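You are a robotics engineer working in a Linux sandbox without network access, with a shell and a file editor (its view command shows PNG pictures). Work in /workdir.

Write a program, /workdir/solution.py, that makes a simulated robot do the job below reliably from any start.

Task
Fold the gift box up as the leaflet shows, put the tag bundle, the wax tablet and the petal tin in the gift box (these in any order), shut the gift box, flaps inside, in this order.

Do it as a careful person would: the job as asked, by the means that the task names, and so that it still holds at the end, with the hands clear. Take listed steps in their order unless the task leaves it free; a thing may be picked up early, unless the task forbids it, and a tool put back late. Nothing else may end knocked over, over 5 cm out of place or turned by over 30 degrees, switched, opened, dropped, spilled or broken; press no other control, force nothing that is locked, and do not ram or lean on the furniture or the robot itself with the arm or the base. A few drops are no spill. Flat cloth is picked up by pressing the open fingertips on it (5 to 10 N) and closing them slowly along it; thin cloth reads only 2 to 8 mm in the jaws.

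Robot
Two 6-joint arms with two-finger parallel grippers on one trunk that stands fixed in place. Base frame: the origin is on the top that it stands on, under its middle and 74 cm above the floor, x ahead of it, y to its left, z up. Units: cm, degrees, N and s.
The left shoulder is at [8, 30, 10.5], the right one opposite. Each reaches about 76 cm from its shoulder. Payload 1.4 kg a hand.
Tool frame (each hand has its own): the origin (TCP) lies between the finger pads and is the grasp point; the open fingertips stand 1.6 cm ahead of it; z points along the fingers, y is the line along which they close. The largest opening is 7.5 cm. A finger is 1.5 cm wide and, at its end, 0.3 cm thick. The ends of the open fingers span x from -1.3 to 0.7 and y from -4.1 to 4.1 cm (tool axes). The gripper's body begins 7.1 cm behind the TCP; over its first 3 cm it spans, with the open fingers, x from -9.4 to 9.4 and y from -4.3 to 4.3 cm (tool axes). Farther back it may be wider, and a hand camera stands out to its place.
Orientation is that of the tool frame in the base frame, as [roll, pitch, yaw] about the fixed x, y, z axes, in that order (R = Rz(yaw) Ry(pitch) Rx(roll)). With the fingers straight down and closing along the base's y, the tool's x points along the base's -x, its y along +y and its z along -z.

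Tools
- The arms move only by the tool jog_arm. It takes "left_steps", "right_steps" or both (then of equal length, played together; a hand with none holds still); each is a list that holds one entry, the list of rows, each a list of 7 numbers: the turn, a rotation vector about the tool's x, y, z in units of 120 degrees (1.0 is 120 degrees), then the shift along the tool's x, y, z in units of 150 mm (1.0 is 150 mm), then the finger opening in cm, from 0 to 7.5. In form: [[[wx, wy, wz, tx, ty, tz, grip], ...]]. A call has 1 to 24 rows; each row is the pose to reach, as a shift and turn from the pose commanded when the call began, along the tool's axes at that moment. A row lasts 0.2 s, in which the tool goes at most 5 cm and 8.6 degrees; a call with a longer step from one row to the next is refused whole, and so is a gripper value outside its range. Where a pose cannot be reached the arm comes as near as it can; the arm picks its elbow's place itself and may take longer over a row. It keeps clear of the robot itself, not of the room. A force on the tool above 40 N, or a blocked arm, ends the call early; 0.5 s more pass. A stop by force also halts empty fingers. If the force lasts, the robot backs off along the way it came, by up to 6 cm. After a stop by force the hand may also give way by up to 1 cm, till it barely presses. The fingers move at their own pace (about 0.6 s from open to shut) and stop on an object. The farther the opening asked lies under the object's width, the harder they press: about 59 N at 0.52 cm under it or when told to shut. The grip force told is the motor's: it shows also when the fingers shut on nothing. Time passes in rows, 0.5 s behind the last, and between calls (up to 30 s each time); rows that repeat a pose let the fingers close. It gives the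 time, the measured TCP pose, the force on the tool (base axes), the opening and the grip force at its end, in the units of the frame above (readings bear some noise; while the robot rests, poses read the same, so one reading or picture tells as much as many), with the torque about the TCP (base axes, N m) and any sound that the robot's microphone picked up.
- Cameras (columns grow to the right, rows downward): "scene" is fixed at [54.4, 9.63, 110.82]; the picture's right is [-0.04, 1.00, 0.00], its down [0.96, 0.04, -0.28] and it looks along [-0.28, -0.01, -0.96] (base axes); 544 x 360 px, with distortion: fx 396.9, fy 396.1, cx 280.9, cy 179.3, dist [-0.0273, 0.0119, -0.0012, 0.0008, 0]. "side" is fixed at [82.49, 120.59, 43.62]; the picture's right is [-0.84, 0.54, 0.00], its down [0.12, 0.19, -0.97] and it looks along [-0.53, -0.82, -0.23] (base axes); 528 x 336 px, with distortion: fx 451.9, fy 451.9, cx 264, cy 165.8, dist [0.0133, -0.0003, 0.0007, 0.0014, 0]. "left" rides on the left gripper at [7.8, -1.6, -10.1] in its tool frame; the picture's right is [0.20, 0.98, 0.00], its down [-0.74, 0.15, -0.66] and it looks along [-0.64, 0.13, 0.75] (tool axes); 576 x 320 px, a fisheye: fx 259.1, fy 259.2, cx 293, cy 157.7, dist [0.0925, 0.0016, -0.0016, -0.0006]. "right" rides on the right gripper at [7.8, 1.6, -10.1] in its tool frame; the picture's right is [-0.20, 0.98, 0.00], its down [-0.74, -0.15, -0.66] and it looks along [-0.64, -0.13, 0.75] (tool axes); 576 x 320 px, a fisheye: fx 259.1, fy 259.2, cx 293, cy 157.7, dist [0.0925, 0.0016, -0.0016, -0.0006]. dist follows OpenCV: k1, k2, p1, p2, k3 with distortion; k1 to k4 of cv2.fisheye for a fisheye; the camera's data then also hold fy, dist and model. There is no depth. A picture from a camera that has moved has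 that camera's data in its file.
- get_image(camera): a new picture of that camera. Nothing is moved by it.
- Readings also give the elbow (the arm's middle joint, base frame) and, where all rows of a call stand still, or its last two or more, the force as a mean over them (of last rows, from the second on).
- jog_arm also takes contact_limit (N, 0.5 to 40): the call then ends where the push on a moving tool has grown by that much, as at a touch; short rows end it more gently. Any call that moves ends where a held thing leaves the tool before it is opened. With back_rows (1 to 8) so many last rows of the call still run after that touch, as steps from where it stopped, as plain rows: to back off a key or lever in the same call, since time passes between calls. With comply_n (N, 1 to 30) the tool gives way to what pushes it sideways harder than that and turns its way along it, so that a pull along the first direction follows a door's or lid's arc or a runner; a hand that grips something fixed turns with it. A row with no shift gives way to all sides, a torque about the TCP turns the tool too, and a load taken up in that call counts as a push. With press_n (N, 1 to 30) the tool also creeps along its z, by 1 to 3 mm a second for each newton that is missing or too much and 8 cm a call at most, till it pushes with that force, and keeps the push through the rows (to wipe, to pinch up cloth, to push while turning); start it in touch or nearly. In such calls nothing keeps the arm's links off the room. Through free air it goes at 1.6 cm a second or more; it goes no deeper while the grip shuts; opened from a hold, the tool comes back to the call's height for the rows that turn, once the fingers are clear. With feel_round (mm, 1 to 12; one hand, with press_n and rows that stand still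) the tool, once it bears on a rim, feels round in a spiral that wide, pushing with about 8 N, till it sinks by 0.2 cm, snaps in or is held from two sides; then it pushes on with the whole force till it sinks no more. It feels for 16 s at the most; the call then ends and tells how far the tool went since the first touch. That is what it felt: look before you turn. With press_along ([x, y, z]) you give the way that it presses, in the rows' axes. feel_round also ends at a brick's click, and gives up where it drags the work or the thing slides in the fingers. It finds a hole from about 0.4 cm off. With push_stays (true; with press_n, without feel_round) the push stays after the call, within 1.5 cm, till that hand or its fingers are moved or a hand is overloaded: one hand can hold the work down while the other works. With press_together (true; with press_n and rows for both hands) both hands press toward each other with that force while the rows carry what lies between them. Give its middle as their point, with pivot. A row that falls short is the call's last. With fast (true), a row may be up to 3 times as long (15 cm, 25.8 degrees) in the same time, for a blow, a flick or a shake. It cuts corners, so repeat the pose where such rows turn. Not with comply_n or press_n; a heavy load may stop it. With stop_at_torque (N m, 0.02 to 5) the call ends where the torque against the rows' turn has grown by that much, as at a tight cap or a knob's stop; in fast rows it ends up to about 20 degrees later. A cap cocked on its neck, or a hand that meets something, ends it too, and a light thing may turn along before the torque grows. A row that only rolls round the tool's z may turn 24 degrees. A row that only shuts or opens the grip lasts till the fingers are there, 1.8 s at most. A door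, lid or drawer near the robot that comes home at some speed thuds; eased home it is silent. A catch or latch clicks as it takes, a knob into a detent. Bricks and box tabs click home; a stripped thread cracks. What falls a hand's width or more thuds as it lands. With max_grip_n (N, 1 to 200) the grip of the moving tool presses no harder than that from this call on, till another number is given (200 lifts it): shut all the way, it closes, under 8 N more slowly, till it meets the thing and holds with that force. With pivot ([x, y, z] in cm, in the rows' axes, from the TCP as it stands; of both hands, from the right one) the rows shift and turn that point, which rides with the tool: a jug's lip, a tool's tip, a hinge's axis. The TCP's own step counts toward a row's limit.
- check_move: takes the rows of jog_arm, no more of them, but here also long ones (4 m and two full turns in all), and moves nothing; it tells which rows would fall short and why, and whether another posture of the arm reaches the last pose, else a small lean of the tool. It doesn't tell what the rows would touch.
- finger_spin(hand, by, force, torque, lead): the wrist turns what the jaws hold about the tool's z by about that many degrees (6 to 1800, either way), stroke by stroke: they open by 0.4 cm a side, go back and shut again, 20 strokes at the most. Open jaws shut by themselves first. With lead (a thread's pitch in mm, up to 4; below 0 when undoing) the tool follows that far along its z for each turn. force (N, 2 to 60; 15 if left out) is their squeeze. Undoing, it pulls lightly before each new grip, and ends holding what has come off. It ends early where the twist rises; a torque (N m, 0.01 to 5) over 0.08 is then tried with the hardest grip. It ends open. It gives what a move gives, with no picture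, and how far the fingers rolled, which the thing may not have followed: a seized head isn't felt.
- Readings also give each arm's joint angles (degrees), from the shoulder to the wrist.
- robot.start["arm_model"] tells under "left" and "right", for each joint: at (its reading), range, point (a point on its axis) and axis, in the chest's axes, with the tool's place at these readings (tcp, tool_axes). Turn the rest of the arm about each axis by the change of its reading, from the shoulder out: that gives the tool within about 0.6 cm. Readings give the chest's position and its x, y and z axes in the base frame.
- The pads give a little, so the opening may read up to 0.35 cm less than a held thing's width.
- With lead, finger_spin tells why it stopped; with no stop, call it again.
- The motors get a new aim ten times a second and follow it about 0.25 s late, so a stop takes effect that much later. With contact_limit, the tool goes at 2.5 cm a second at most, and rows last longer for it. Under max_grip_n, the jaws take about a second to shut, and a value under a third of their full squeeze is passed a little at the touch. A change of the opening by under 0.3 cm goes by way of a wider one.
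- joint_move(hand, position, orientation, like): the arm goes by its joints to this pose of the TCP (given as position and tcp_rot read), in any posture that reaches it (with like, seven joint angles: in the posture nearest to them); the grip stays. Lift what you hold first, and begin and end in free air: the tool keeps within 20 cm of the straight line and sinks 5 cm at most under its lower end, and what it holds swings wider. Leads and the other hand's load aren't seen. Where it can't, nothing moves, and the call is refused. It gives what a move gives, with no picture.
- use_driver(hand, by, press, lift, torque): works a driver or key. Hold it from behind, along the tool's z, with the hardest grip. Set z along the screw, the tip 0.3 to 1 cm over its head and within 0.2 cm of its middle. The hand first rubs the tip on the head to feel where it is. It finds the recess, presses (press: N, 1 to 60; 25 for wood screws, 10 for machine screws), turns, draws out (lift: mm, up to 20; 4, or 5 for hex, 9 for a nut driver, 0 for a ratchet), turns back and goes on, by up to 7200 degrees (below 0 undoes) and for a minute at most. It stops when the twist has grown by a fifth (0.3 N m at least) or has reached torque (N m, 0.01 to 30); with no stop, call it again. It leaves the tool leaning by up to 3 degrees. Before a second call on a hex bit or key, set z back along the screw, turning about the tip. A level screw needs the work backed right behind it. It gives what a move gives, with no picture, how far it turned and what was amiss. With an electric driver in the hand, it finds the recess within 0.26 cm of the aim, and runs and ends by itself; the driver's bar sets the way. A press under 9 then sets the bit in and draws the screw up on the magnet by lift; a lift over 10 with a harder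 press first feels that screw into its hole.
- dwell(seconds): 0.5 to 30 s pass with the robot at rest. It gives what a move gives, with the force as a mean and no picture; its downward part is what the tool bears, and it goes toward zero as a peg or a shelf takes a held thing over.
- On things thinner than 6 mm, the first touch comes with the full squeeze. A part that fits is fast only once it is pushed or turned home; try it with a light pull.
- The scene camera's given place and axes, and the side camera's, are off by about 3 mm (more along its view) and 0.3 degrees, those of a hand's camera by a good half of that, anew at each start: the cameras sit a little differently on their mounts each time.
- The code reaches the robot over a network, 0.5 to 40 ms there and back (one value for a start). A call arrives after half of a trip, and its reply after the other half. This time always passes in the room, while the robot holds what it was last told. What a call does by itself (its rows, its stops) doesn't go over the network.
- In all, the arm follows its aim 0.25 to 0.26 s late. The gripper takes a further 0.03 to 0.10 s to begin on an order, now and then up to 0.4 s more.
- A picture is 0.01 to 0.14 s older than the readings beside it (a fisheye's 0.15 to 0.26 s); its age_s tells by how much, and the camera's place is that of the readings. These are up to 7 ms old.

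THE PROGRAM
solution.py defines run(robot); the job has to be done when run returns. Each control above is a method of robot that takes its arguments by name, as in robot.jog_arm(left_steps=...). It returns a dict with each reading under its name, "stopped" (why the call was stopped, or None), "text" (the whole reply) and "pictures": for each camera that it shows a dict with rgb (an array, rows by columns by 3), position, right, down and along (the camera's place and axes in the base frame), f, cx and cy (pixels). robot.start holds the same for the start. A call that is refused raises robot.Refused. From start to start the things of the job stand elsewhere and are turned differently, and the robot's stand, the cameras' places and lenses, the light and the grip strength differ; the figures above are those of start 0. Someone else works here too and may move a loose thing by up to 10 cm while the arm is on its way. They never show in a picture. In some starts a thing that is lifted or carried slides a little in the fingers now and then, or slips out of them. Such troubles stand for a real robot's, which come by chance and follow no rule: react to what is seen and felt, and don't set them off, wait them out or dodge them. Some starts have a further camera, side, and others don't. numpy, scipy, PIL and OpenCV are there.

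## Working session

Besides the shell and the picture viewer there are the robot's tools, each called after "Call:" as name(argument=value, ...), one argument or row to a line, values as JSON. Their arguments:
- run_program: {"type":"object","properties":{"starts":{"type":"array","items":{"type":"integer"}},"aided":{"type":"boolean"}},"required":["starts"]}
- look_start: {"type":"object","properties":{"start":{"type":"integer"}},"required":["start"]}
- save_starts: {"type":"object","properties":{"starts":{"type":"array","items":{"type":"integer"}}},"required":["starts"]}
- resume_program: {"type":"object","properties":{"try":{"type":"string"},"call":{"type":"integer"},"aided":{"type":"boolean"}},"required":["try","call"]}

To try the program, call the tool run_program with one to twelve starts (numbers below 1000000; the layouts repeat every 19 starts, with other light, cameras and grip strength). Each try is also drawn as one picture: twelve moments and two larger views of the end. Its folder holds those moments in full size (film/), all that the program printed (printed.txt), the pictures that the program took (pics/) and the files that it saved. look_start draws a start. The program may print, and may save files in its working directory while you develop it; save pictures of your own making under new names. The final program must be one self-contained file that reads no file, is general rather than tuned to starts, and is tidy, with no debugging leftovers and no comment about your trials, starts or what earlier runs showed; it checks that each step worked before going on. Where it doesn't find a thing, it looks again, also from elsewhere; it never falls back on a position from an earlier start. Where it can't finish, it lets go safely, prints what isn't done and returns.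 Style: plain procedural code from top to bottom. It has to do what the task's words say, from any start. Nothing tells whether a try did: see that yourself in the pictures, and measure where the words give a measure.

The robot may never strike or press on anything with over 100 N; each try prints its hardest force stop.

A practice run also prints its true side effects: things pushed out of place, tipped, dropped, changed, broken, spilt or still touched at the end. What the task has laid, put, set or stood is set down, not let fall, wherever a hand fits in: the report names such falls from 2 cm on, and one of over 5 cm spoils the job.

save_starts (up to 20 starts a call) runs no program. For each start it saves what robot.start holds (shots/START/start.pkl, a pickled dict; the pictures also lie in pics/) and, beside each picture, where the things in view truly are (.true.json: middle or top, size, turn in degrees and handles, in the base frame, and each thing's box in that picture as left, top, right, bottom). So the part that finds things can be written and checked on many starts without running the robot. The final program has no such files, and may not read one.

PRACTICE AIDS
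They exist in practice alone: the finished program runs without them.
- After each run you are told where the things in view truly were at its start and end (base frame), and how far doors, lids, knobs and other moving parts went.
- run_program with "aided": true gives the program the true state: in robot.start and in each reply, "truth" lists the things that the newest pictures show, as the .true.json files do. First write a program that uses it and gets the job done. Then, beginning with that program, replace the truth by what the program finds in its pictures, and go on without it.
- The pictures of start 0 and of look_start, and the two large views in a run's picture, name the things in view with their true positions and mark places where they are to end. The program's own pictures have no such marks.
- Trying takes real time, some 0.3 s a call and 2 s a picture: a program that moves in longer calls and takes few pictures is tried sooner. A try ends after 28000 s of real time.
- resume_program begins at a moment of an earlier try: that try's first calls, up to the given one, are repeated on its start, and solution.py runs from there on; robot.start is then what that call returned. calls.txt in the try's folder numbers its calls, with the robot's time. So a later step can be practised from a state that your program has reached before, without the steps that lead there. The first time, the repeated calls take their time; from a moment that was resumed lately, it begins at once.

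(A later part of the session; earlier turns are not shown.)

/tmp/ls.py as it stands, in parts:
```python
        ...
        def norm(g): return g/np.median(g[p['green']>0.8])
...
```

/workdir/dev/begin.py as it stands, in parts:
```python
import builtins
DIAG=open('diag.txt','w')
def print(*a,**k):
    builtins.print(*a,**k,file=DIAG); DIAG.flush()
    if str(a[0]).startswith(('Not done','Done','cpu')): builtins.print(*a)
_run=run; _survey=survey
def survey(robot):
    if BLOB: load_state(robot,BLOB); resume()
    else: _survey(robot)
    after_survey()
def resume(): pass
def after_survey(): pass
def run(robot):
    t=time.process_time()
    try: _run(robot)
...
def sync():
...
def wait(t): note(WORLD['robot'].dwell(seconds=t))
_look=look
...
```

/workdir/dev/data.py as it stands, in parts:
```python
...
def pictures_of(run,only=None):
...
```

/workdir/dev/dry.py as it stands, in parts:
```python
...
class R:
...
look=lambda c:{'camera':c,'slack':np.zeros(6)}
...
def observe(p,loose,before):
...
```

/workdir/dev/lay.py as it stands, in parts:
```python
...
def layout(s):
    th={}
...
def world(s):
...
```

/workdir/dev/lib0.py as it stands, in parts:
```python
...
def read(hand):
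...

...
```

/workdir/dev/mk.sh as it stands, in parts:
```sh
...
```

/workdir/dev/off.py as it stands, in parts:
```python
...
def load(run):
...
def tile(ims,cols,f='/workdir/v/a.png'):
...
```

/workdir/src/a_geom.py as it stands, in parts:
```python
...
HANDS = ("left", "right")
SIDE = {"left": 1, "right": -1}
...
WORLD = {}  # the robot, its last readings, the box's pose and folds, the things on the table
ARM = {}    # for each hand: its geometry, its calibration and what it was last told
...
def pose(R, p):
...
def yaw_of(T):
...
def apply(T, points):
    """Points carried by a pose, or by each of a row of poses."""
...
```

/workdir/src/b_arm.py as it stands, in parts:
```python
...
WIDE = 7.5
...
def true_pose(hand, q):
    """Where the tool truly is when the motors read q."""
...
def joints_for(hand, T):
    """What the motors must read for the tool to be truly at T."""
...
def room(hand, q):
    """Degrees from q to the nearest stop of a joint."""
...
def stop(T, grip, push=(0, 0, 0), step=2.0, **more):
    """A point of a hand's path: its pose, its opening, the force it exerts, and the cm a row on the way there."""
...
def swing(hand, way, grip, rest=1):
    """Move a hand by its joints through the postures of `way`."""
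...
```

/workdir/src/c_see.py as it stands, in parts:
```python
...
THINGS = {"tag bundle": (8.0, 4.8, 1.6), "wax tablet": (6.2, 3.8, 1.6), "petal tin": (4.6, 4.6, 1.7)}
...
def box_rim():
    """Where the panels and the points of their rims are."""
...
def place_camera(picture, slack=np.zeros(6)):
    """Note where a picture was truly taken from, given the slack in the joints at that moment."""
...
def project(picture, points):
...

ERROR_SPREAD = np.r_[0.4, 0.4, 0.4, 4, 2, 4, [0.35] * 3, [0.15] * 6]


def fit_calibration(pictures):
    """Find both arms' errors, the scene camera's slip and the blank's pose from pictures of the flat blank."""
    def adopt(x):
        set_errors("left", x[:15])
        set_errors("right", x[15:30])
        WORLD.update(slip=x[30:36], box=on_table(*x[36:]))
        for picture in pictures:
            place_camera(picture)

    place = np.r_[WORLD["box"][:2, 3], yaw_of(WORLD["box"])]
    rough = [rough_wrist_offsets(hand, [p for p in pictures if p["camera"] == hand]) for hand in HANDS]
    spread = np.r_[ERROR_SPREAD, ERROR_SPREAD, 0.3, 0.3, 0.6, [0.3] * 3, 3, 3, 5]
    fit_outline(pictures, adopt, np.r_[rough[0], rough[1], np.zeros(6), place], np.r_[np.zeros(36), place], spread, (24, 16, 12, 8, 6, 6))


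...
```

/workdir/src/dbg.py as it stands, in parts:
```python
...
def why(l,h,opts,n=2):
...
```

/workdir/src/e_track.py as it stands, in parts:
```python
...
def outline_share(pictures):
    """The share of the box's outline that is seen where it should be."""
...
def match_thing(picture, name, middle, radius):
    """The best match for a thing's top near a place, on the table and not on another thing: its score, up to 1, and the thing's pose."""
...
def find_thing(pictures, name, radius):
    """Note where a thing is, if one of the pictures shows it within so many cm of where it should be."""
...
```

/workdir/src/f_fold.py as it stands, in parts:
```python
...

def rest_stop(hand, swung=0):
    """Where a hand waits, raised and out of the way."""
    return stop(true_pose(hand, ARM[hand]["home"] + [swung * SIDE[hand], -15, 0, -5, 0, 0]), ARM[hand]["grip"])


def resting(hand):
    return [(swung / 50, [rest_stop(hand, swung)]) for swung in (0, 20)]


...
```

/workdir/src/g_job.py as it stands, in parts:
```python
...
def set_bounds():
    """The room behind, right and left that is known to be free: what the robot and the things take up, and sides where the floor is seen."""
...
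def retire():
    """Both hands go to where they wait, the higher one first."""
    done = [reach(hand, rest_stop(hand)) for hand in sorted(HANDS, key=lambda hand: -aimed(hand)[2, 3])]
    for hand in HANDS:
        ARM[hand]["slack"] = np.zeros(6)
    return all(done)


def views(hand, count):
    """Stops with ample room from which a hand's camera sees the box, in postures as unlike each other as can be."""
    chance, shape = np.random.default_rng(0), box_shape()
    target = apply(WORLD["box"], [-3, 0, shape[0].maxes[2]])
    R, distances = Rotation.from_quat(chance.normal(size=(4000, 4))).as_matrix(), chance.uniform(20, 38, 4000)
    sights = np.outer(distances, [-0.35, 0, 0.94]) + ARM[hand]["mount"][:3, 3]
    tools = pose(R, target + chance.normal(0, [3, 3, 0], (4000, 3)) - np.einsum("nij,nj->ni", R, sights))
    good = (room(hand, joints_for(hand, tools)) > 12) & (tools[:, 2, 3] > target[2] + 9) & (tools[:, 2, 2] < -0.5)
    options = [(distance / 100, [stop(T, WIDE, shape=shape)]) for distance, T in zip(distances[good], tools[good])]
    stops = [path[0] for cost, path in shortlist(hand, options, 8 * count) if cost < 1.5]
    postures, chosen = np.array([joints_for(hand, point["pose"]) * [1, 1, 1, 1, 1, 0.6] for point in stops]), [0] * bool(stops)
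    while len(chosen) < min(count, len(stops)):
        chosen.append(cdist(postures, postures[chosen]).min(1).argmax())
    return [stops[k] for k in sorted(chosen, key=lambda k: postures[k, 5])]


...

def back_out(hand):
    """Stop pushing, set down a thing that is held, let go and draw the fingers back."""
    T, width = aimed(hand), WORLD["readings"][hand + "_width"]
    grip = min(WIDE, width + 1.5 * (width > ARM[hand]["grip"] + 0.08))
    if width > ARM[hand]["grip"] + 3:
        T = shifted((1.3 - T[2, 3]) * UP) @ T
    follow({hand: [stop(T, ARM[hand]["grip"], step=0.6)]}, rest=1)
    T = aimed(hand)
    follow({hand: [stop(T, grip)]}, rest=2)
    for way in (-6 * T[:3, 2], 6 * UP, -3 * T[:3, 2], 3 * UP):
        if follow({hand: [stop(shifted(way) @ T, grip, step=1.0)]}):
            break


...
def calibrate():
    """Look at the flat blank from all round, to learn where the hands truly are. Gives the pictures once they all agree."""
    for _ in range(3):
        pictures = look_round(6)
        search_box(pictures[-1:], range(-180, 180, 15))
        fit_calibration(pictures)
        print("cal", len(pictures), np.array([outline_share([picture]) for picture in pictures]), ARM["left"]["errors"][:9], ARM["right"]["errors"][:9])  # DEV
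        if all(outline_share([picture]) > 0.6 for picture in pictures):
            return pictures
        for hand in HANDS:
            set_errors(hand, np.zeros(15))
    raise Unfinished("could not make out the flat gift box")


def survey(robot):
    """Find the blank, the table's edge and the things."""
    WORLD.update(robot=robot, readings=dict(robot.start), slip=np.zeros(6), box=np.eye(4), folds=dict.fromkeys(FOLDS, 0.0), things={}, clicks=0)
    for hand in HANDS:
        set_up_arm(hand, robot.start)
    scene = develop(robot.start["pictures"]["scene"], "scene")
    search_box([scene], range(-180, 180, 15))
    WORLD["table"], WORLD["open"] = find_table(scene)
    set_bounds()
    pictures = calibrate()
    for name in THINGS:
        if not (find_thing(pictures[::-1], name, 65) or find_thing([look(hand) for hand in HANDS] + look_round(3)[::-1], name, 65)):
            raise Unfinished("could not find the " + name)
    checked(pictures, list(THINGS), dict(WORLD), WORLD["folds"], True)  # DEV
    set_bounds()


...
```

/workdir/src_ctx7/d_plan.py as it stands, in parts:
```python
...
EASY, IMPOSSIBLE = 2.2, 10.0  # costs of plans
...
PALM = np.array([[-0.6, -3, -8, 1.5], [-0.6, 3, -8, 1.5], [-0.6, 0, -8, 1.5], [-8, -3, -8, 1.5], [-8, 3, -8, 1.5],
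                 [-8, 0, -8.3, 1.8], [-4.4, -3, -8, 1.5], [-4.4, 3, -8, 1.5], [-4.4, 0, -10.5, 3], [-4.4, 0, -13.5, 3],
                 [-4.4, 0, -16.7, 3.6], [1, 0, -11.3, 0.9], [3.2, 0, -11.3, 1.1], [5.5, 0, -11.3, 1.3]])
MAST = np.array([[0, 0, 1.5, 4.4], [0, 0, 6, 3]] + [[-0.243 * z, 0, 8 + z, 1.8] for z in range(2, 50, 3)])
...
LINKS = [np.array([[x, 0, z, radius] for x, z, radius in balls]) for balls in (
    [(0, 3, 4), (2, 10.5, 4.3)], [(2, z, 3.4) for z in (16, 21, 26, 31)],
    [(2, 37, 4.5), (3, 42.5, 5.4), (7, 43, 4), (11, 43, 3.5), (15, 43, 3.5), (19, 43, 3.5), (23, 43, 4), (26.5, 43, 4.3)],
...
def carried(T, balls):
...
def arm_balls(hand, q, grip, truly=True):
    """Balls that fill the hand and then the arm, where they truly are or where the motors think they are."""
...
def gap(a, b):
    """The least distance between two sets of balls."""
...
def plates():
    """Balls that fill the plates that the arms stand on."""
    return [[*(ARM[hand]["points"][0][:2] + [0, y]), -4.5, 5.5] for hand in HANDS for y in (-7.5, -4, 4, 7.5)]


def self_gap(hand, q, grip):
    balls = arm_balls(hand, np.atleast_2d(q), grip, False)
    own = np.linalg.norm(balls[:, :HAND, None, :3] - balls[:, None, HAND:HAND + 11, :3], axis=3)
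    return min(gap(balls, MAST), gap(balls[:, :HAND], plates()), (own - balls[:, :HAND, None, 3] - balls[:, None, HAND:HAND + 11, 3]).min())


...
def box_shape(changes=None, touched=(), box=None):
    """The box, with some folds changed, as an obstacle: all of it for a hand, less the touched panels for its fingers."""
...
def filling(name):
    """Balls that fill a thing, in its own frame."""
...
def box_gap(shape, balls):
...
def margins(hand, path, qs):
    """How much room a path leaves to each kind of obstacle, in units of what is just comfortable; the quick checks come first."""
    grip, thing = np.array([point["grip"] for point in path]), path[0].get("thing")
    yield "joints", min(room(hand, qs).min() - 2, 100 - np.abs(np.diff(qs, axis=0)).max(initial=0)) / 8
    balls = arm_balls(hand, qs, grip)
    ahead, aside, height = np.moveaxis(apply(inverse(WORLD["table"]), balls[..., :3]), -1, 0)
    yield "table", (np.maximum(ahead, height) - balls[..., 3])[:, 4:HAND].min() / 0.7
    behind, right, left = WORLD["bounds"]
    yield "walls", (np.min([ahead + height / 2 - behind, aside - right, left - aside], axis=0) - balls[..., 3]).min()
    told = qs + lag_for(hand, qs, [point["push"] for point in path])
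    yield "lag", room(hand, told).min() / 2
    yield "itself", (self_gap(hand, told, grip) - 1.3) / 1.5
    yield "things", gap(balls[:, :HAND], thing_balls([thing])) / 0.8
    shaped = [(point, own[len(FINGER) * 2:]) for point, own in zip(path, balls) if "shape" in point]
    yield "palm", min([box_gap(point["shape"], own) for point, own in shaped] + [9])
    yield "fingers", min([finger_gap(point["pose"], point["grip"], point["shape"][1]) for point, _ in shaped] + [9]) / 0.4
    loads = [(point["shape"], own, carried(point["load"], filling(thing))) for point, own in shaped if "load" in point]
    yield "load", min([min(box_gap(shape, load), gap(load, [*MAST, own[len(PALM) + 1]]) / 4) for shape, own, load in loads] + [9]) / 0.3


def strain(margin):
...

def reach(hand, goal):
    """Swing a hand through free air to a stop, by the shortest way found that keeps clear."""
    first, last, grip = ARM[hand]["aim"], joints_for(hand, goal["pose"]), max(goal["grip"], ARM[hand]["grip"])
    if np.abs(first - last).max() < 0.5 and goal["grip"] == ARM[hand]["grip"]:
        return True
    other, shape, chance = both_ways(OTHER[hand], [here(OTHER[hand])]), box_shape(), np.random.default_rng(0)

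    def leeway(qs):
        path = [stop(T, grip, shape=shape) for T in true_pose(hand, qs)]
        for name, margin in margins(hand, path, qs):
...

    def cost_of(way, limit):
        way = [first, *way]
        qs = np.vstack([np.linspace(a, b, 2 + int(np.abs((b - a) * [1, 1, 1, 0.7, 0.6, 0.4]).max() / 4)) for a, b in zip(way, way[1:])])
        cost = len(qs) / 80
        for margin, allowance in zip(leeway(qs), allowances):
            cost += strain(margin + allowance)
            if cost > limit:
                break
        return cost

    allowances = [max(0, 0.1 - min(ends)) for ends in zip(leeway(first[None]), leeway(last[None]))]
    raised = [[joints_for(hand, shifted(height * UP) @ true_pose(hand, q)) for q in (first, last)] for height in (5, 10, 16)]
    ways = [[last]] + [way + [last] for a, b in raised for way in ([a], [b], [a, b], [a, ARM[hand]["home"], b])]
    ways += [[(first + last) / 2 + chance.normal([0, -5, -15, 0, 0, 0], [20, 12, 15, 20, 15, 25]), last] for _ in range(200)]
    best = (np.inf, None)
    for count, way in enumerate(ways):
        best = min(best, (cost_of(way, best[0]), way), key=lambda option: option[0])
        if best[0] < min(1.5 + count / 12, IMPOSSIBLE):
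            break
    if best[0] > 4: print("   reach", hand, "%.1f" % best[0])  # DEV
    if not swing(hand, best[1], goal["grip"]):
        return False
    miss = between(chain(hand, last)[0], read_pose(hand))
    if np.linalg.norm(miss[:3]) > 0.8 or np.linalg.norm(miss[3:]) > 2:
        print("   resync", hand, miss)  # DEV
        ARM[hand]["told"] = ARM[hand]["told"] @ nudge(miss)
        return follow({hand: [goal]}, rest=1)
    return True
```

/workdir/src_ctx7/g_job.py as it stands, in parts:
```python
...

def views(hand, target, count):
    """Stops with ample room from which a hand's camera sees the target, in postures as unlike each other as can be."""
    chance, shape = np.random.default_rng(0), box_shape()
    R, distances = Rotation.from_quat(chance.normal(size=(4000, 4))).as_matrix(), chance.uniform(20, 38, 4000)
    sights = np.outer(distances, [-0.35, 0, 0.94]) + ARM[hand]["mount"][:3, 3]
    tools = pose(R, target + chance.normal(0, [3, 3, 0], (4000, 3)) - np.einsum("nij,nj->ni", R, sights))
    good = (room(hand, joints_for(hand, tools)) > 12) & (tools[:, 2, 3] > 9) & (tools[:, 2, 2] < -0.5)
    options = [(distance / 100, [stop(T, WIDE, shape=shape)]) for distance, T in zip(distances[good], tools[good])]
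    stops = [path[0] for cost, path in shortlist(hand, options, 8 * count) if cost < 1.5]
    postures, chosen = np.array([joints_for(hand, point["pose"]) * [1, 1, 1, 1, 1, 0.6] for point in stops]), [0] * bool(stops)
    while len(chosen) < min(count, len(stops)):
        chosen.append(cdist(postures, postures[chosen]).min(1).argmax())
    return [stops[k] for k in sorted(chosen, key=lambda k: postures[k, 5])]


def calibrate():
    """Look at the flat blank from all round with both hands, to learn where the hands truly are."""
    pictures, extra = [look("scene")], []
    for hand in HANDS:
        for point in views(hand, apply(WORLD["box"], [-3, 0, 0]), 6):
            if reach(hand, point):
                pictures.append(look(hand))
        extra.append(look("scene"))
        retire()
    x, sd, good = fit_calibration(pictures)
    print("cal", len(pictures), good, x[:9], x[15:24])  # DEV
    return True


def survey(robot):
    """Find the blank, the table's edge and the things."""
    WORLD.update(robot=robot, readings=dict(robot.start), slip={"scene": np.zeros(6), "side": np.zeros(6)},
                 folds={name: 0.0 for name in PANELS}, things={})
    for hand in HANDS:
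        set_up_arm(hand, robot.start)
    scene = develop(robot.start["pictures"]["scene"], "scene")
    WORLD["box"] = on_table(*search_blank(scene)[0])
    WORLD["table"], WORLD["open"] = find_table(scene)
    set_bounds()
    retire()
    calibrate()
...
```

```bash
cd /workdir && export OMP_NUM_THREADS=1 OPENBLAS_NUM_THREADS=1; cat > dev/th.py <<'EOF'
exec(open('/workdir/dev/data.py').read())
ims=[]
for run in sys.argv[1:]:
    P=pictures_of(run); L=list(P.values()); T={n:t for n,t in L[-1]['true']['all'].items() if n in THINGS}
    T.update({t['name']:t for t in load(run)['start']['truth'] if t['name'] in THINGS and t['name'] not in T})
    WORLD['things']={}
    for n,t in T.items():
        S=[(match_thing(p,n,np.array(t['centre'][:2]),2)[0],p['n']) for p in L if p['camera']=='scene']
        print(run,n[:3],t['centre'][:2],' '.join('%.2f'%s for s,_ in S))
        if max(S)[0]<0.78:
            p=P[max(S)[1]]; x,y=project(p,t['centre']).astype(int); im=np.pad(p['rgb'],((40,40),(40,40),(0,0)))[y:y+80,x:x+80]
            ims.append(cv2.resize(im,None,fx=3,fy=3,interpolation=cv2.INTER_CUBIC))
if ims: tile(ims,4)
EOF
python3 dev/th.py 046_start{0,1,5,7}
```

```text
046_start0 tag [12.6, -19.4] 0.75 0.76 0.76 0.76 0.76 0.30 0.76 0.63 0.76 0.22 0.76
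046_start0 wax [27.2, -32.1] 0.89 0.89 0.89 0.88 0.89 0.90 0.90 0.90 0.90 0.90 0.89
046_start0 pet [31.2, 24.4] 0.81 0.81 0.81 0.81 0.81 0.80 0.80 0.80 0.80 0.80 0.81
046_start1 tag [23.5, -33.3] 0.40 0.40 0.39 0.39 0.40 0.40
046_start1 wax [20.0, -48.8] 0.92 0.92 0.92 0.92 0.92 0.92
046_start1 pet [11.4, 11.3] 0.11 0.88 0.88 0.86 0.88 0.88
046_start5 tag [0.9, -14.5] 0.74 0.74 0.45 0.74 0.74 0.48 0.35 0.36 0.73 0.75 0.74
046_start5 wax [25.7, -12.2] 0.85 0.85 0.85 0.85 0.85 0.85 0.86 0.85 0.69 0.44 0.85
046_start5 pet [24.8, 28.4] 0.22 0.67 0.67 0.67 0.67 0.63 0.63 0.63 0.63 0.63 0.63
046_start7 tag [2.4, -47.6] 0.20 0.18 0.19 0.16 0.15 0.19 0.32 0.39 0.19 0.17 0.19 0.33 0.17
046_start7 wax [18.2, -39.2] 0.86 0.86 0.86 0.86 0.87 0.87 0.88 0.88 0.86 0.87 0.87 0.88 0.87
046_start7 pet [16.9, 18.8] 0.80 0.17 0.80 0.80 0.77 0.64 0.81 0.81 0.81 0.09 0.80 0.80 0.80
```

View /workdir/v/a.png

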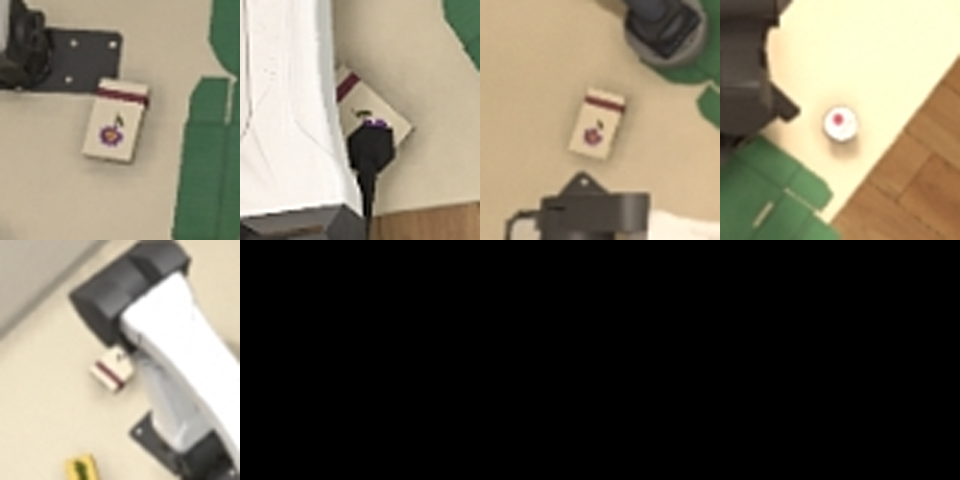

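```bash
cd /workdir && export OMP_NUM_THREADS=1 OPENBLAS_NUM_THREADS=1; cat > dev/vw.py <<'EOF'
import sys; A=sys.argv[1:]; sys.argv=sys.argv[:1]
exec(open('/workdir/dev/dry.py').read())
for s in map(int,A):
    st=world(s); th=WORLD['things']; WORLD['things']={}; set_bounds(); WORLD['robot']=R(); retire()
    print(s,'table',WORLD['table'][:2,3],'%.0f'%yaw_of(WORLD['table']),WORLD['open'],np.array(WORLD['bounds']),'cam',np.array(st['pictures']['scene']['position']))
    for h in HANDS:
        v=views(h,6); print('  ',h,len(v),[int(joints_for(h,p['pose'])[0]) for p in v],[int(joints_for(h,p['pose'])[1]) for p in v])
EOF
python3 dev/vw.py 1 3 6 7 2>&1 | cut -c1-200
```

```text
1 table [30.63 -0.02] -0 {1: np.False_, -1: np.False_} [-37.63 -38.99  39.01] cam [ 36.23 -15.41 110.62]
   left 6 [59, 96, 83, 52, 28, 73] [23, 26, 2, 34, 7, 12]
   right 0 [] []
3 table [21.93 21.82] 45 {1: np.True_, -1: np.False_} [-56.97 -63.01  76.02] cam [ 36.14  27.49 109.66]
   left 6 [32, 77, 40, 78, 68, 9] [-25, -34, 9, 30, -5, -8]
   right 6 [83, 35, 38, 72, -3, 75] [-16, 21, -15, 4, -8, -38]
6 table [31.3 -0. ] -0 {1: np.True_, -1: np.False_} [-38.3  -39.01  88.99] cam [ 40.36   7.47 111.38]
   left 6 [49, 85, 55, 51, 15, 71] [-2, 1, 20, -40, 7, 8]
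   right 6 [23, 82, 119, 59, 18, 82] [1, -7, -8, 6, 0, -10]
7 table [31.5   0.04] 0 {1: np.True_, -1: np.False_} [-38.5  -39.02  88.98] cam [ 28.18  11.34 105.98]
   left 6 [77, 33, 66, 82, 30, 52] [-30, -20, 22, 0, 13, -47]
   right 6 [15, 23, 79, 11, 78, 10] [-29, 4, -5, 7, -9, -18]
```

```bash
cd /workdir && export OMP_NUM_THREADS=1 OPENBLAS_NUM_THREADS=1; cat > /tmp/t.py <<'EOF'
exec(open('/workdir/dev/dry.py').read())
world(1); WORLD['things']={}; set_bounds(); WORLD['robot']=R(); retire()
for h in HANDS:
    print(ARM[h]['axes'].tolist(),ARM[h]['range'].tolist(),rest_stop(h,0)['pose'][:3,3],rest_stop(h,20)['pose'][:3,3])
    print([p['pose'][:3,3].round().tolist() for p in views(h,6)])
_s=shortlist
def shortlist(h,o,c): print(len(o)); why('v',h,o,5); return _s(h,o,c)
views('right',6)
for s in range(19):
    st=world(s); print(s,np.array(st['pictures']['scene']['position']).round(),[int(v) for v in WORLD['open'].values()],[T[:2,3].round().astype(int).tolist() for T in WORLD['things'].values()])
EOF
python3 /tmp/t.py | cut -c1-330
```

```text
[[0.0, 0.0, -1.0], [0.0, 1.0, -0.0], [0.0, 1.0, -0.0], [0.0, 1.0, -0.0], [1.0, -0.0, -0.0], [0.0, 0.0, 1.0]] [[-148.0, 173.0], [-70.0, 118.0], [2.0, 175.0], [-88.0, 88.0], [2.0, 178.0], [-118.0, 118.0]] [40.4  29.41 20.28] [38.12 17.69 20.28]
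[[20.0, -7.0, 10.0], [10.0, -10.0, 11.0], [15.0, -5.0, 10.0], [19.0, -5.0, 10.0], [22.0, 3.0, 17.0], [11.0, -5.0, 12.0]]
[[0.0, 0.0, 1.0], [-0.0, 1.0, -0.0], [-0.0, 1.0, -0.0], [-0.0, 1.0, -0.0], [-1.0, -0.0, 0.0], [-0.0, 0.0, -1.0]] [[-148.0, 173.0], [-70.0, 118.0], [2.0, 175.0], [-88.0, 88.0], [2.0, 178.0], [-118.0, 118.0]] [ 40.2  -29.4   20.93] [ 38.34 -41.13  20.93]
[]
37
WHY v r 15.2 c=0.25 palm -1.1 [ 13  -1 127  68  50  32] [ 13  -1 127  68  50  32]
WHY v r 15.2 c=0.25 palm -1.1 [ 17  -9 129  69  54  83] [ 17  -9 129  69  54  83]
WHY v r 15.3 c=0.25 palm -1.1 [ 12 -18 129  66  60  26] [ 12 -18 129  66  60  26]
WHY v r 15.3 c=0.24 palm -1.1 [ 19  -1 109  71  60 -98] [ 19  -1 109  71  60 -98]
WHY v r 15.4 c=0.21 palm -1.1 [ 73   2 110  75  91 -42] [ 73   2 110  75  91 -42]
0 [ 54.  10. 111.] [1, 0] [[13, -19], [27, -32], [31, 24]]
1 [ 36. -15. 111.] [0, 0] [[24, -33], [20, -49], [11, 11]]
2 [ 48.  27. 105.] [1, 0] [[22, -11], [1, -10], [18, 41]]
3 [ 36.  27. 110.] [1, 0] [[37, -23], [39, -11], [2, 14]]
4 [ 34.   3. 108.] [1, 0] [[15, -49], [22, -32], [16, 5]]
5 [ 35.  -7. 110.] [1, 0] [[1, -14], [26, -12], [25, 28]]
6 [ 40.   7. 111.] [1, 0] [[24, -36], [18, -48], [18, 14]]
7 [ 28.  11. 106.] [1, 0] [[2, -48], [18, -39], [17, 19]]
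8 [ 42. -33. 108.] [1, 0] [[21, -39], [13, -50], [22, 18]]
9 [ 39.   5. 113.] [1, 0] [[7, -10], [25, -31], [24, 33]]
10 [ 36.  -6. 111.] [1, 0] [[13, -56], [2, -47], [22, 15]]
11 [ 34.  -2. 110.] [1, 0] [[15, -21], [24, -16], [22, 30]]
12 [ 43.  11. 108.] [1, 0] [[47, -12], [35, -15], [-1, 21]]
13 [ 50. -22. 101.] [1, 0] [[6, -45], [19, -43], [22, 9]]
14 [ 38. -27. 113.] [1, 0] [[18, -40], [11, -57], [26, 16]]
15 [ 35.  29. 104.] [1, 0] [[21, -16], [12, -13], [11, 45]]
16 [ 45.  -2. 144.] [1, 0] [[17, -38], [21, -48], [15, 11]]
17 [ 31. -19. 112.] [1, 0] [[19, -43], [15, -56], [17, 12]]
18 [ 37.  -8. 111.] [1, 0] [[14, -48], [26, -34], [24, 15]]
```

```bash
cd /workdir && export OMP_NUM_THREADS=1 OPENBLAS_NUM_THREADS=1; cat > /tmp/t.py <<'EOF'
exec(open('/workdir/dev/dry.py').read())
P=[]
for s in range(19):
    P+=[t['centre'] for n,t in layout(s)[1].items() if n in THINGS and t['centre'][1]<-5]
P=np.array(P); world(0); rng=np.random.default_rng(0); h='right'
cams=rng.uniform([28,-33,101],[55,29,118],(40,3))
Q={'rest':[0,-15,0,-5,0,0],'home':[0]*6,'in45':[45,-15,0,-5,0,0],'in70':[70,-15,0,-5,0,0],'out20':[-20,-15,0,-5,0,0],'in25':[25,-15,0,-5,0,0]}
V={}
for k,d in Q.items():
    B=arm_balls(h,ARM[h]['home']+d,WIDE); v=[]
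    for c in cams:
        u=c-P; u/=np.linalg.norm(u,axis=1,keepdims=True); w=B[None,:,:3]-P[:,None]
        dist=np.linalg.norm(w-(w*u[:,None]).sum(2,keepdims=True)*u[:,None],axis=2)-B[:,3]
        v.append(dist.min(1)>2.5)
    V[k]=np.array(v); print(k,V[k].mean(),gap(B,arm_balls('left',ARM['left']['home']+Q['rest'],WIDE)))
for c in (['rest','in45'],['rest','in70'],['rest','in45','in70'],['rest','in25','in70'],['rest','in70','out20'],list(Q)):
    v=np.any([V[k] for k in c],0); print(c,v.mean(),[(P[i,:2].round().tolist(),round(m,2)) for i,m in enumerate(v.mean(0).tolist()) if m<0.97])
EOF
python3 /tmp/t.py | cut -c1-330
```

```text
rest 0.6046052631578948 46.683490314585676
home 0.5868421052631579 47.3295595809076
in45 0.6210526315789474 21.895404827315282
in70 0.8894736842105263 14.309241374234384
out20 0.7427631578947368 51.487495098192646
in25 0.48289473684210527 31.090944618382963
['rest', 'in45'] 0.9453947368421053 [([15.0, -49.0], 0.93), ([2.0, -48.0], 0.42), ([13.0, -50.0], 0.88), ([13.0, -56.0], 0.95), ([2.0, -47.0], 0.42), ([6.0, -45.0], 0.5), ([11.0, -57.0], 0.93), ([14.0, -48.0], 0.9)]
['rest', 'in70'] 0.975 [([2.0, -48.0], 0.65), ([2.0, -47.0], 0.65), ([6.0, -45.0], 0.75)]
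['rest', 'in45', 'in70'] 0.975 [([2.0, -48.0], 0.65), ([2.0, -47.0], 0.65), ([6.0, -45.0], 0.75)]
['rest', 'in25', 'in70'] 0.975 [([2.0, -48.0], 0.65), ([2.0, -47.0], 0.65), ([6.0, -45.0], 0.75)]
['rest', 'in70', 'out20'] 0.975 [([2.0, -48.0], 0.65), ([2.0, -47.0], 0.65), ([6.0, -45.0], 0.75)]
['rest', 'home', 'in45', 'in70', 'out20', 'in25'] 0.9855263157894737 [([2.0, -48.0], 0.82), ([2.0, -47.0], 0.88), ([6.0, -45.0], 0.75)]
```

```bash
cd /workdir && export OMP_NUM_THREADS=1 OPENBLAS_NUM_THREADS=1; cat > dev/sub.py <<'EOF'
def sub(f,a,b,n=1):
    f={'a':'src/a_geom.py','b':'src/b_arm.py','c':'src/c_see.py','d':'src/d_plan.py','e':'src/e_track.py','f':'src/f_fold.py','g':'src/g_job.py'}.get(f,f)
    f=f if f.startswith('/') else '/workdir/'+f
    s=open(f).read(); assert s.count(a)>=1,(f,a); open(f,'w').write(s.replace(a,b) if n==0 else s.replace(a,b,n))
EOF
python3 - <<'EOF'
exec(open('dev/sub.py').read())
sub('f','''    """Where a hand waits, raised and out of the way."""
    return stop(true_pose(hand, ARM[hand]["home"] + [swung * SIDE[hand], -15''','''    """Where a hand waits, raised and swung inward by so many degrees."""
    return stop(true_pose(hand, ARM[hand]["home"] + [swung, -15''')
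sub('f','[(swung / 50, [rest_stop(hand, swung)]) for swung in (0, 20)]','[(0, [rest_stop(hand)]), (0.4, [rest_stop(hand, -20)])]')
sub('d','''    [(0, 3, 4), (2, 10.5, 4.3)], ''','''    [(2, 10.5, 4.3)], ''')
sub('d','''    """Balls that fill the plates that the arms stand on."""
    return [[*(ARM[hand]["points"][0][:2] + [0, y]), -4.5, 5.5] for hand in HANDS for y in (-7.5, -4, 4, 7.5)]''','''    """Balls that fill the arms' feet and the plates that they stand on."""
    return [[*(ARM[hand]["points"][0][:2] + [0, y]), *((-4.5, 5.5) if y else (3, 4))] for hand in HANDS for y in (-7.5, -4, 0, 4, 7.5)]''')
sub('d','HAND + 11','HAND + 10',0)
sub('d','''    loads = [(point["shape"], own, carried(point["load"], filling(thing))) for point, own in shaped if "load" in point]
    yield "load", min([min(box_gap(shape, load), gap(load, [*MAST, own[len(PALM) + 1]]) / 4) for shape, own, load in loads] + [9]) / 0.3''','''    loads = [(point["shape"], carried(point["load"], filling(thing))) for point in path if "load" in point]
    yield "load", min([min(box_gap(shape, load), gap(load, [*MAST, *plates()]) / 4) for shape, load in loads] + [9]) / 0.3''')
sub('d','''def reach(hand, goal):
    """Swing a hand through free air to a stop, by the shortest way found that keeps clear."""''','''def reach(hand, goal, limit=IMPOSSIBLE):
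    """Swing a hand through free air to a stop, by the shortest way found that keeps clear, if that costs less than the limit."""''')
sub('d','''    def cost_of(way, limit):''','''    def cost_of(way, most):''')
sub('d','''            cost += strain(margin + allowance)
            if cost > limit:''','''            cost += strain(margin + allowance)
            if cost > most:''')
sub('d','''    ways += [[(first + last) / 2 + chance.normal([0, -5, -15, 0, 0, 0], [20, 12, 15, 20, 15, 25]), last] for _ in range(200)]
''','''    for a, b, c in chance.normal([0, -5, -15, 0, 0, 0], [20, 12, 15, 20, 15, 25], (150, 3, 6)):
        ways += [[(first + last) / 2 + a, last], [first + 0.7 * b, (first + 3 * last) / 4 + 0.7 * c, last]]
''')
sub('d','''min(1.5 + count / 12, IMPOSSIBLE)''','''min(1.5 + count / 16, IMPOSSIBLE)''')
sub('d','''    if not swing(hand, best[1], goal["grip"]):''','''    if best[0] > limit or not swing(hand, best[1], goal["grip"]):''')
sub('g','reach(hand, rest_stop(hand)) for','reach(hand, rest_stop(hand), np.inf) for')
s=open('src/g_job.py').read()
a=s.index('def views('); b=s.index('def back_out(')
s=s[:a]+'''def views(hand, target, count):
    """Stops with ample room from which a hand's camera sees the target, in postures as unlike each other as can be."""
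    chance, shape = np.random.default_rng(0), box_shape()
    R, distances = Rotation.from_quat(chance.normal(size=(9000, 4))).as_matrix(), chance.uniform(20, 38, 9000)
    sights = np.outer(distances, [-0.35, 0, 0.94]) + ARM[hand]["mount"][:3, 3]
    tools = pose(R, target + chance.normal(0, [3, 3, 0], (9000, 3)) - np.einsum("nij,nj->ni", R, sights))
    qs = joints_for(hand, tools)
    good = (room(hand, qs) > 12) & (np.abs(qs[:, 0]) < 80) & (tools[:, 2, 3] > target[2] + 9) & (tools[:, 2, 2] < -0.5)
    options = [(distance / 100, [stop(T, WIDE, shape=shape)]) for distance, T in zip(distances[good], tools[good])]
    stops = [path[0] for cost, path in shortlist(hand, options, 16 * count) if cost < 1.5]
    postures, chosen = np.array([joints_for(hand, point["pose"]) * [1, 1, 1, 1, 1, 0.6] for point in stops]), [0] * bool(stops)
    while len(chosen) < min(count, len(stops)):
        chosen.append(cdist(postures, postures[chosen]).min(1).argmax())
    return [stops[k] for k in sorted(chosen, key=lambda k: postures[k, 5])]


def tour(hand, stops, camera):
    """A camera's pictures with the hand at each of the stops that it can get to."""
    retire()
    return [look(camera) for point in stops if shortlist(hand, [(0, [dict(point, shape=box_shape())])], 1) and reach(hand, point)]


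def look_round(count):
    """Pictures by each hand from so many sides of the box, and of the scene with each arm swung aside and with both at rest."""
    target = apply(WORLD["box"], [-3, 0, box_rim()[1][:, 2].max()])
    pictures = [picture for hand in HANDS for picture in tour(hand, views(hand, target, count), hand)]
    pictures += [picture for hand in HANDS for picture in tour(hand, [rest_stop(hand, 70)], "scene")]
    retire()
    return pictures + [look("scene")]


def look_aside():
    """Pictures by each hand of the table beyond its arm, which hides it from the scene's camera."""
    return [picture for hand in HANDS for picture in tour(hand, views(hand, ARM[hand]["points"][0] * [1.5, 1.55, 0], 3), hand)]


def examine(pictures, loose, before):
    """Take stock from these pictures and the scene's; failing that, look again from elsewhere."""
    return observe(pictures + [look("scene")], loose, before) or observe(look_round(2), loose, before) \\
        or observe(look_aside() + look_round(1), loose, before)


'''+s[b:]
open('src/g_job.py','w').write(s)
sub('g','find_thing([look(hand) for hand in HANDS] + look_round(3)[::-1], name, 65)','find_thing(look_aside() + look_round(1), name, 65)')
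sub('g','''        if all(outline_share([picture]) > 0.6 for picture in pictures):
''','''        cameras = [picture["camera"] for picture in pictures]
        if min(map(cameras.count, HANDS)) > 2 and all(outline_share([picture]) > 0.5 for picture in pictures):
''')
sub('c','''np.r_[np.zeros(36), place], spread''','''np.r_[DROOP, DROOP, np.zeros(6), place], spread''')
sub('c','''[0.35] * 3, [0.15] * 6]
''','''[0.25] * 3, [0.15] * 6]
DROOP = -0.4 * np.eye(15)[8]  # the error to be expected: the tool hangs lower than it reads
''')
EOF
cat > dev/vw.py <<'EOF'
import sys; A=sys.argv[1:]; sys.argv=sys.argv[:1]
exec(open('/workdir/dev/dry.py').read())
for s in map(int,A):
    st=world(s); th=WORLD['things']; WORLD['things']={}; set_bounds(); WORLD['robot']=R(); t=time.time()
    print(s,''.join(p['camera'][0] for p in look_round(6)),''.join(p['camera'][0] for p in look_aside()),'%.0fs'%(time.time()-t),flush=True)
EOF
(python3 dev/vw.py 0 1 2 3 4 5 6 7 8 9 > /tmp/a.txt 2>&1 &  python3 dev/vw.py 10 11 12 13 14 15 16 17 18 > /tmp/b.txt 2>&1; wait); cat /tmp/a.txt /tmp/b.txt | cut -c1-200
```

```text
0 llllllrrrrrrsss lll 1s
1 llllllrrrrrrsss  1s
2 llllllrrrrrrsss lll 1s
3 llllllrrrrrrsss lllrrr 1s
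4 llllllrrrrrrsss lll 1s
5 llllllrrrrrrsss lll 1s
6 llllllrrrrrrsss lll 1s
7 llllllrrrrrrsss lll 1s
8 llllllrrrrrrsss lll 1s
9 llllllrrrrrrsss lll 1s
10 llllllrrrrrrsss lll 1s
11 llllllrrrrrrsss lll 1s
12 llllllrrrrrrsss lllrrr 1s
13 llllllrrrrrrsss lll 1s
14 llllllrrrrrrsss lll 1s
15 llllllrrrrrrsss lll 1s
16 llllllrrrrrrsss lll 1s
17 llllllrrrrrrsss lll 1s
18 llllllrrrrrrsss lll 1s
```

```bash
cd /workdir; export OMP_NUM_THREADS=1 OPENBLAS_NUM_THREADS=1; cat > /tmp/t.py <<'EOF'
exec(open('/workdir/dev/dry.py').read())
world(7); WORLD['things']={}; set_bounds(); WORLD['robot']=R(); retire()
_s=shortlist
def shortlist(h,o,c): print(len(o)); why('v',h,o,4); return _s(h,o,c)
print(len(views('right',ARM['right']['points'][0]*[1.5,1.55,0],3)))
# which postures near rest see the spots?
st=pickle.load(open('/workdir/shots/7/start.pkl','rb')); p=dict(st['pictures']['right'],camera='right')
S=np.array([[2,-48,1],[6,-45,1],[13,-56,1],[22,-45,1],[-3,-50,1]])
for d in ([0,-15,0,-5,0,0],[0,-15,0,-5,0,90],[0,-15,0,-5,0,-90],[15,-15,0,0,0,110],[15,-15,0,0,0,-110],[15,-15,0,0,20,-110],[15,-15,0,0,-20,110],[15,-15,0,0,20,110],[15,-15,0,0,-20,-110]):
    q=ARM['right']['home']+d; p['joints']=q; place_camera(p); print(d,project(p,S).astype(int).tolist(),p['pose'][:3,3].round(),'%.1f'%dict(margins('right',[stop(true_pose('right',q),WIDE)],q[None]))['walls'])
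EOF
python3 /tmp/t.py | cut -c1-230
```

```text
21
WHY v r 32.2 c=0.21 walls -13.8 [-38 -13 130  64 111 -56] [-38 -13 130  64 111 -56]
WHY v r 32.2 c=0.21 walls -14.5 [-43 -16 129  66 102 -87] [-43 -16 129  66 102 -87]
WHY v r 32.3 c=0.21 walls -14.9 [-63 -28 131  68  83 -88] [-63 -28 131  68  83 -88]
WHY v r 32.3 c=0.22 walls -9.8 [-32 -32 135  64 103 -55] [-32 -32 135  64 103 -55]
0
[0, -15, 0, -5, 0, 0] [[-47, -262], [-15, -263], [-65, -133], [47, -135], [-70, -271]] [ 29. -28.  28.] 3.3
[0, -15, 0, -5, 0, 90] [[74, 262], [78, 248], [143, 267], [151, 220], [64, 273]] [ 42. -17.  33.] 3.7
[0, -15, 0, -5, 0, -90] [[712, -58], [688, -43], [645, -167], [572, -80], [736, -60]] [ 39. -42.  31.] -5.0
[15, -15, 0, 0, 0, 110] [[147, 283], [153, 271], [209, 288], [221, 250], [136, 292]] [41. -9. 33.] 5.2
[15, -15, 0, 0, 0, -110] [[665, 81], [643, 79], [670, -16], [589, -3], [681, 92]] [ 44. -32.  32.] 5.0
[15, -15, 0, 0, 20, -110] [[610, 119], [589, 123], [593, 36], [522, 67], [629, 124]] [ 43. -34.  37.] 3.4
[15, -15, 0, 0, -20, 110] [[167, 326], [176, 315], [226, 344], [247, 307], [153, 332]] [39. -8. 37.] 5.2
[15, -15, 0, 0, 20, 110] [[117, 245], [119, 233], [180, 236], [182, 197], [108, 256]] [ 42. -11.  30.] 5.2
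[15, -15, 0, 0, -20, -110] [[732, 61], [713, 50], [761, -39], [683, -63], [742, 78]] [ 44. -29.  29.] 5.2
```

```bash
cd /workdir && export OMP_NUM_THREADS=1 OPENBLAS_NUM_THREADS=1; cat > /tmp/t.py <<'EOF'
exec(open('/workdir/dev/dry.py').read())
world(7); WORLD['things']={}; set_bounds(); WORLD['robot']=R(); retire()
st=pickle.load(open('/workdir/shots/7/start.pkl','rb'))
for h in HANDS:
  p=dict(st['pictures'][h],camera=h)
  S=np.array([[2,48,1],[6,45,1],[13,56,1],[22,45,1],[-3,50,1]])*[1,SIDE[h],1]
  for d in ([5,-15,0,-5,30,100],[0,-40,25,0,30,100],[0,-35,35,-5,35,100]):
    q=ARM[h]['home']+d; p['joints']=q; place_camera(p); print(d,project(p,S).astype(int).tolist(),p['pose'][:3,3].round(),true_pose(h,q)[:3,3].round(),{k:round(float(v),1) for k,v in margins(h,[stop(true_pose(h,q),WIDE)],q[None]) if v<3})
EOF
python3 /tmp/t.py | cut -c1-230
```

```text
[5, -15, 0, -5, 30, 100] [[517, 223], [520, 209], [451, 203], [464, 159], [521, 235]] [45. 19. 29.] [45. 31. 23.] {'joints': 1.2}
[0, -40, 25, 0, 30, 100] [[470, 168], [470, 150], [392, 148], [393, 87], [476, 185]] [33. 23. 28.] [32. 34. 22.] {'joints': 0.6}
[0, -35, 35, -5, 35, 100] [[469, 154], [469, 139], [383, 140], [378, 83], [477, 168]] [34. 24. 20.] [31. 36. 15.] {'joints': 1.2}
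[5, -15, 0, -5, 30, 100] [[68, 222], [65, 209], [134, 203], [121, 159], [64, 235]] [ 45. -19.  29.] [ 45. -31.  23.] {'joints': 1.2, 'walls': 2.1}
[0, -40, 25, 0, 30, 100] [[115, 168], [115, 149], [193, 148], [192, 87], [108, 185]] [ 33. -23.  28.] [ 32. -34.  22.] {'joints': 0.5, 'walls': -1.4}
[0, -35, 35, -5, 35, 100] [[116, 154], [116, 139], [202, 140], [207, 83], [108, 168]] [ 34. -24.  20.] [ 31. -36.  15.] {'joints': 1.2, 'walls': -2.0}
```

```bash
cd /workdir && export OMP_NUM_THREADS=1 OPENBLAS_NUM_THREADS=1; python3 - <<'EOF'
exec(open('dev/sub.py').read())
sub('f','''def rest_stop(hand, swung=0):
    """Where a hand waits, raised and swung inward by so many degrees."""
    return stop(true_pose(hand, ARM[hand]["home"] + [swung, -15, 0, -5, 0, 0]), ARM[hand]["grip"])''','''def rest_stop(hand, swung=0, posture=(-15, 0, -5, 0, 0)):
    """Where a hand waits, raised and swung inward by so many degrees."""
    return stop(true_pose(hand, ARM[hand]["home"] + [swung, *posture]), ARM[hand]["grip"])''')
sub('g','''tour(hand, views(hand, ARM[hand]["points"][0] * [1.5, 1.55, 0], 3), hand)]''','''tour(hand, [rest_stop(hand, 12, (-35, 32, -5, 33, 98))], hand)]''')
sub('g','''def views(hand, target, count):
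    """Stops with ample room from which a hand's camera sees the target, in postures as unlike each other as can be."""
    chance, shape = np.random.default_rng(0), box_shape()
''','''def views(hand, count):
    """Stops with ample room from which a hand's camera sees the box, in postures as unlike each other as can be."""
    chance, shape = np.random.default_rng(0), box_shape()
    target = apply(WORLD["box"], [-3, 0, shape[0].maxes[2]])
''')
sub('g','''    target = apply(WORLD["box"], [-3, 0, box_rim()[1][:, 2].max()])
    pictures = [picture for hand in HANDS for picture in tour(hand, views(hand, target, count), hand)]''','''    pictures = [picture for hand in HANDS for picture in tour(hand, views(hand, count), hand)]''')
EOF
python3 dev/vw.py 0 1 3 7 10 12; dev/mk.sh all
```

```text
0 llllllrrrrrrsss lr 1s
1 llllllrrrrrrsss lr 1s
3 llllllrrrrrrsss lr 1s
7 llllllrrrrrrsss lr 1s
10 llllllrrrrrrsss lr 1s
12 llllllrrrrrrsss lr 1s
```

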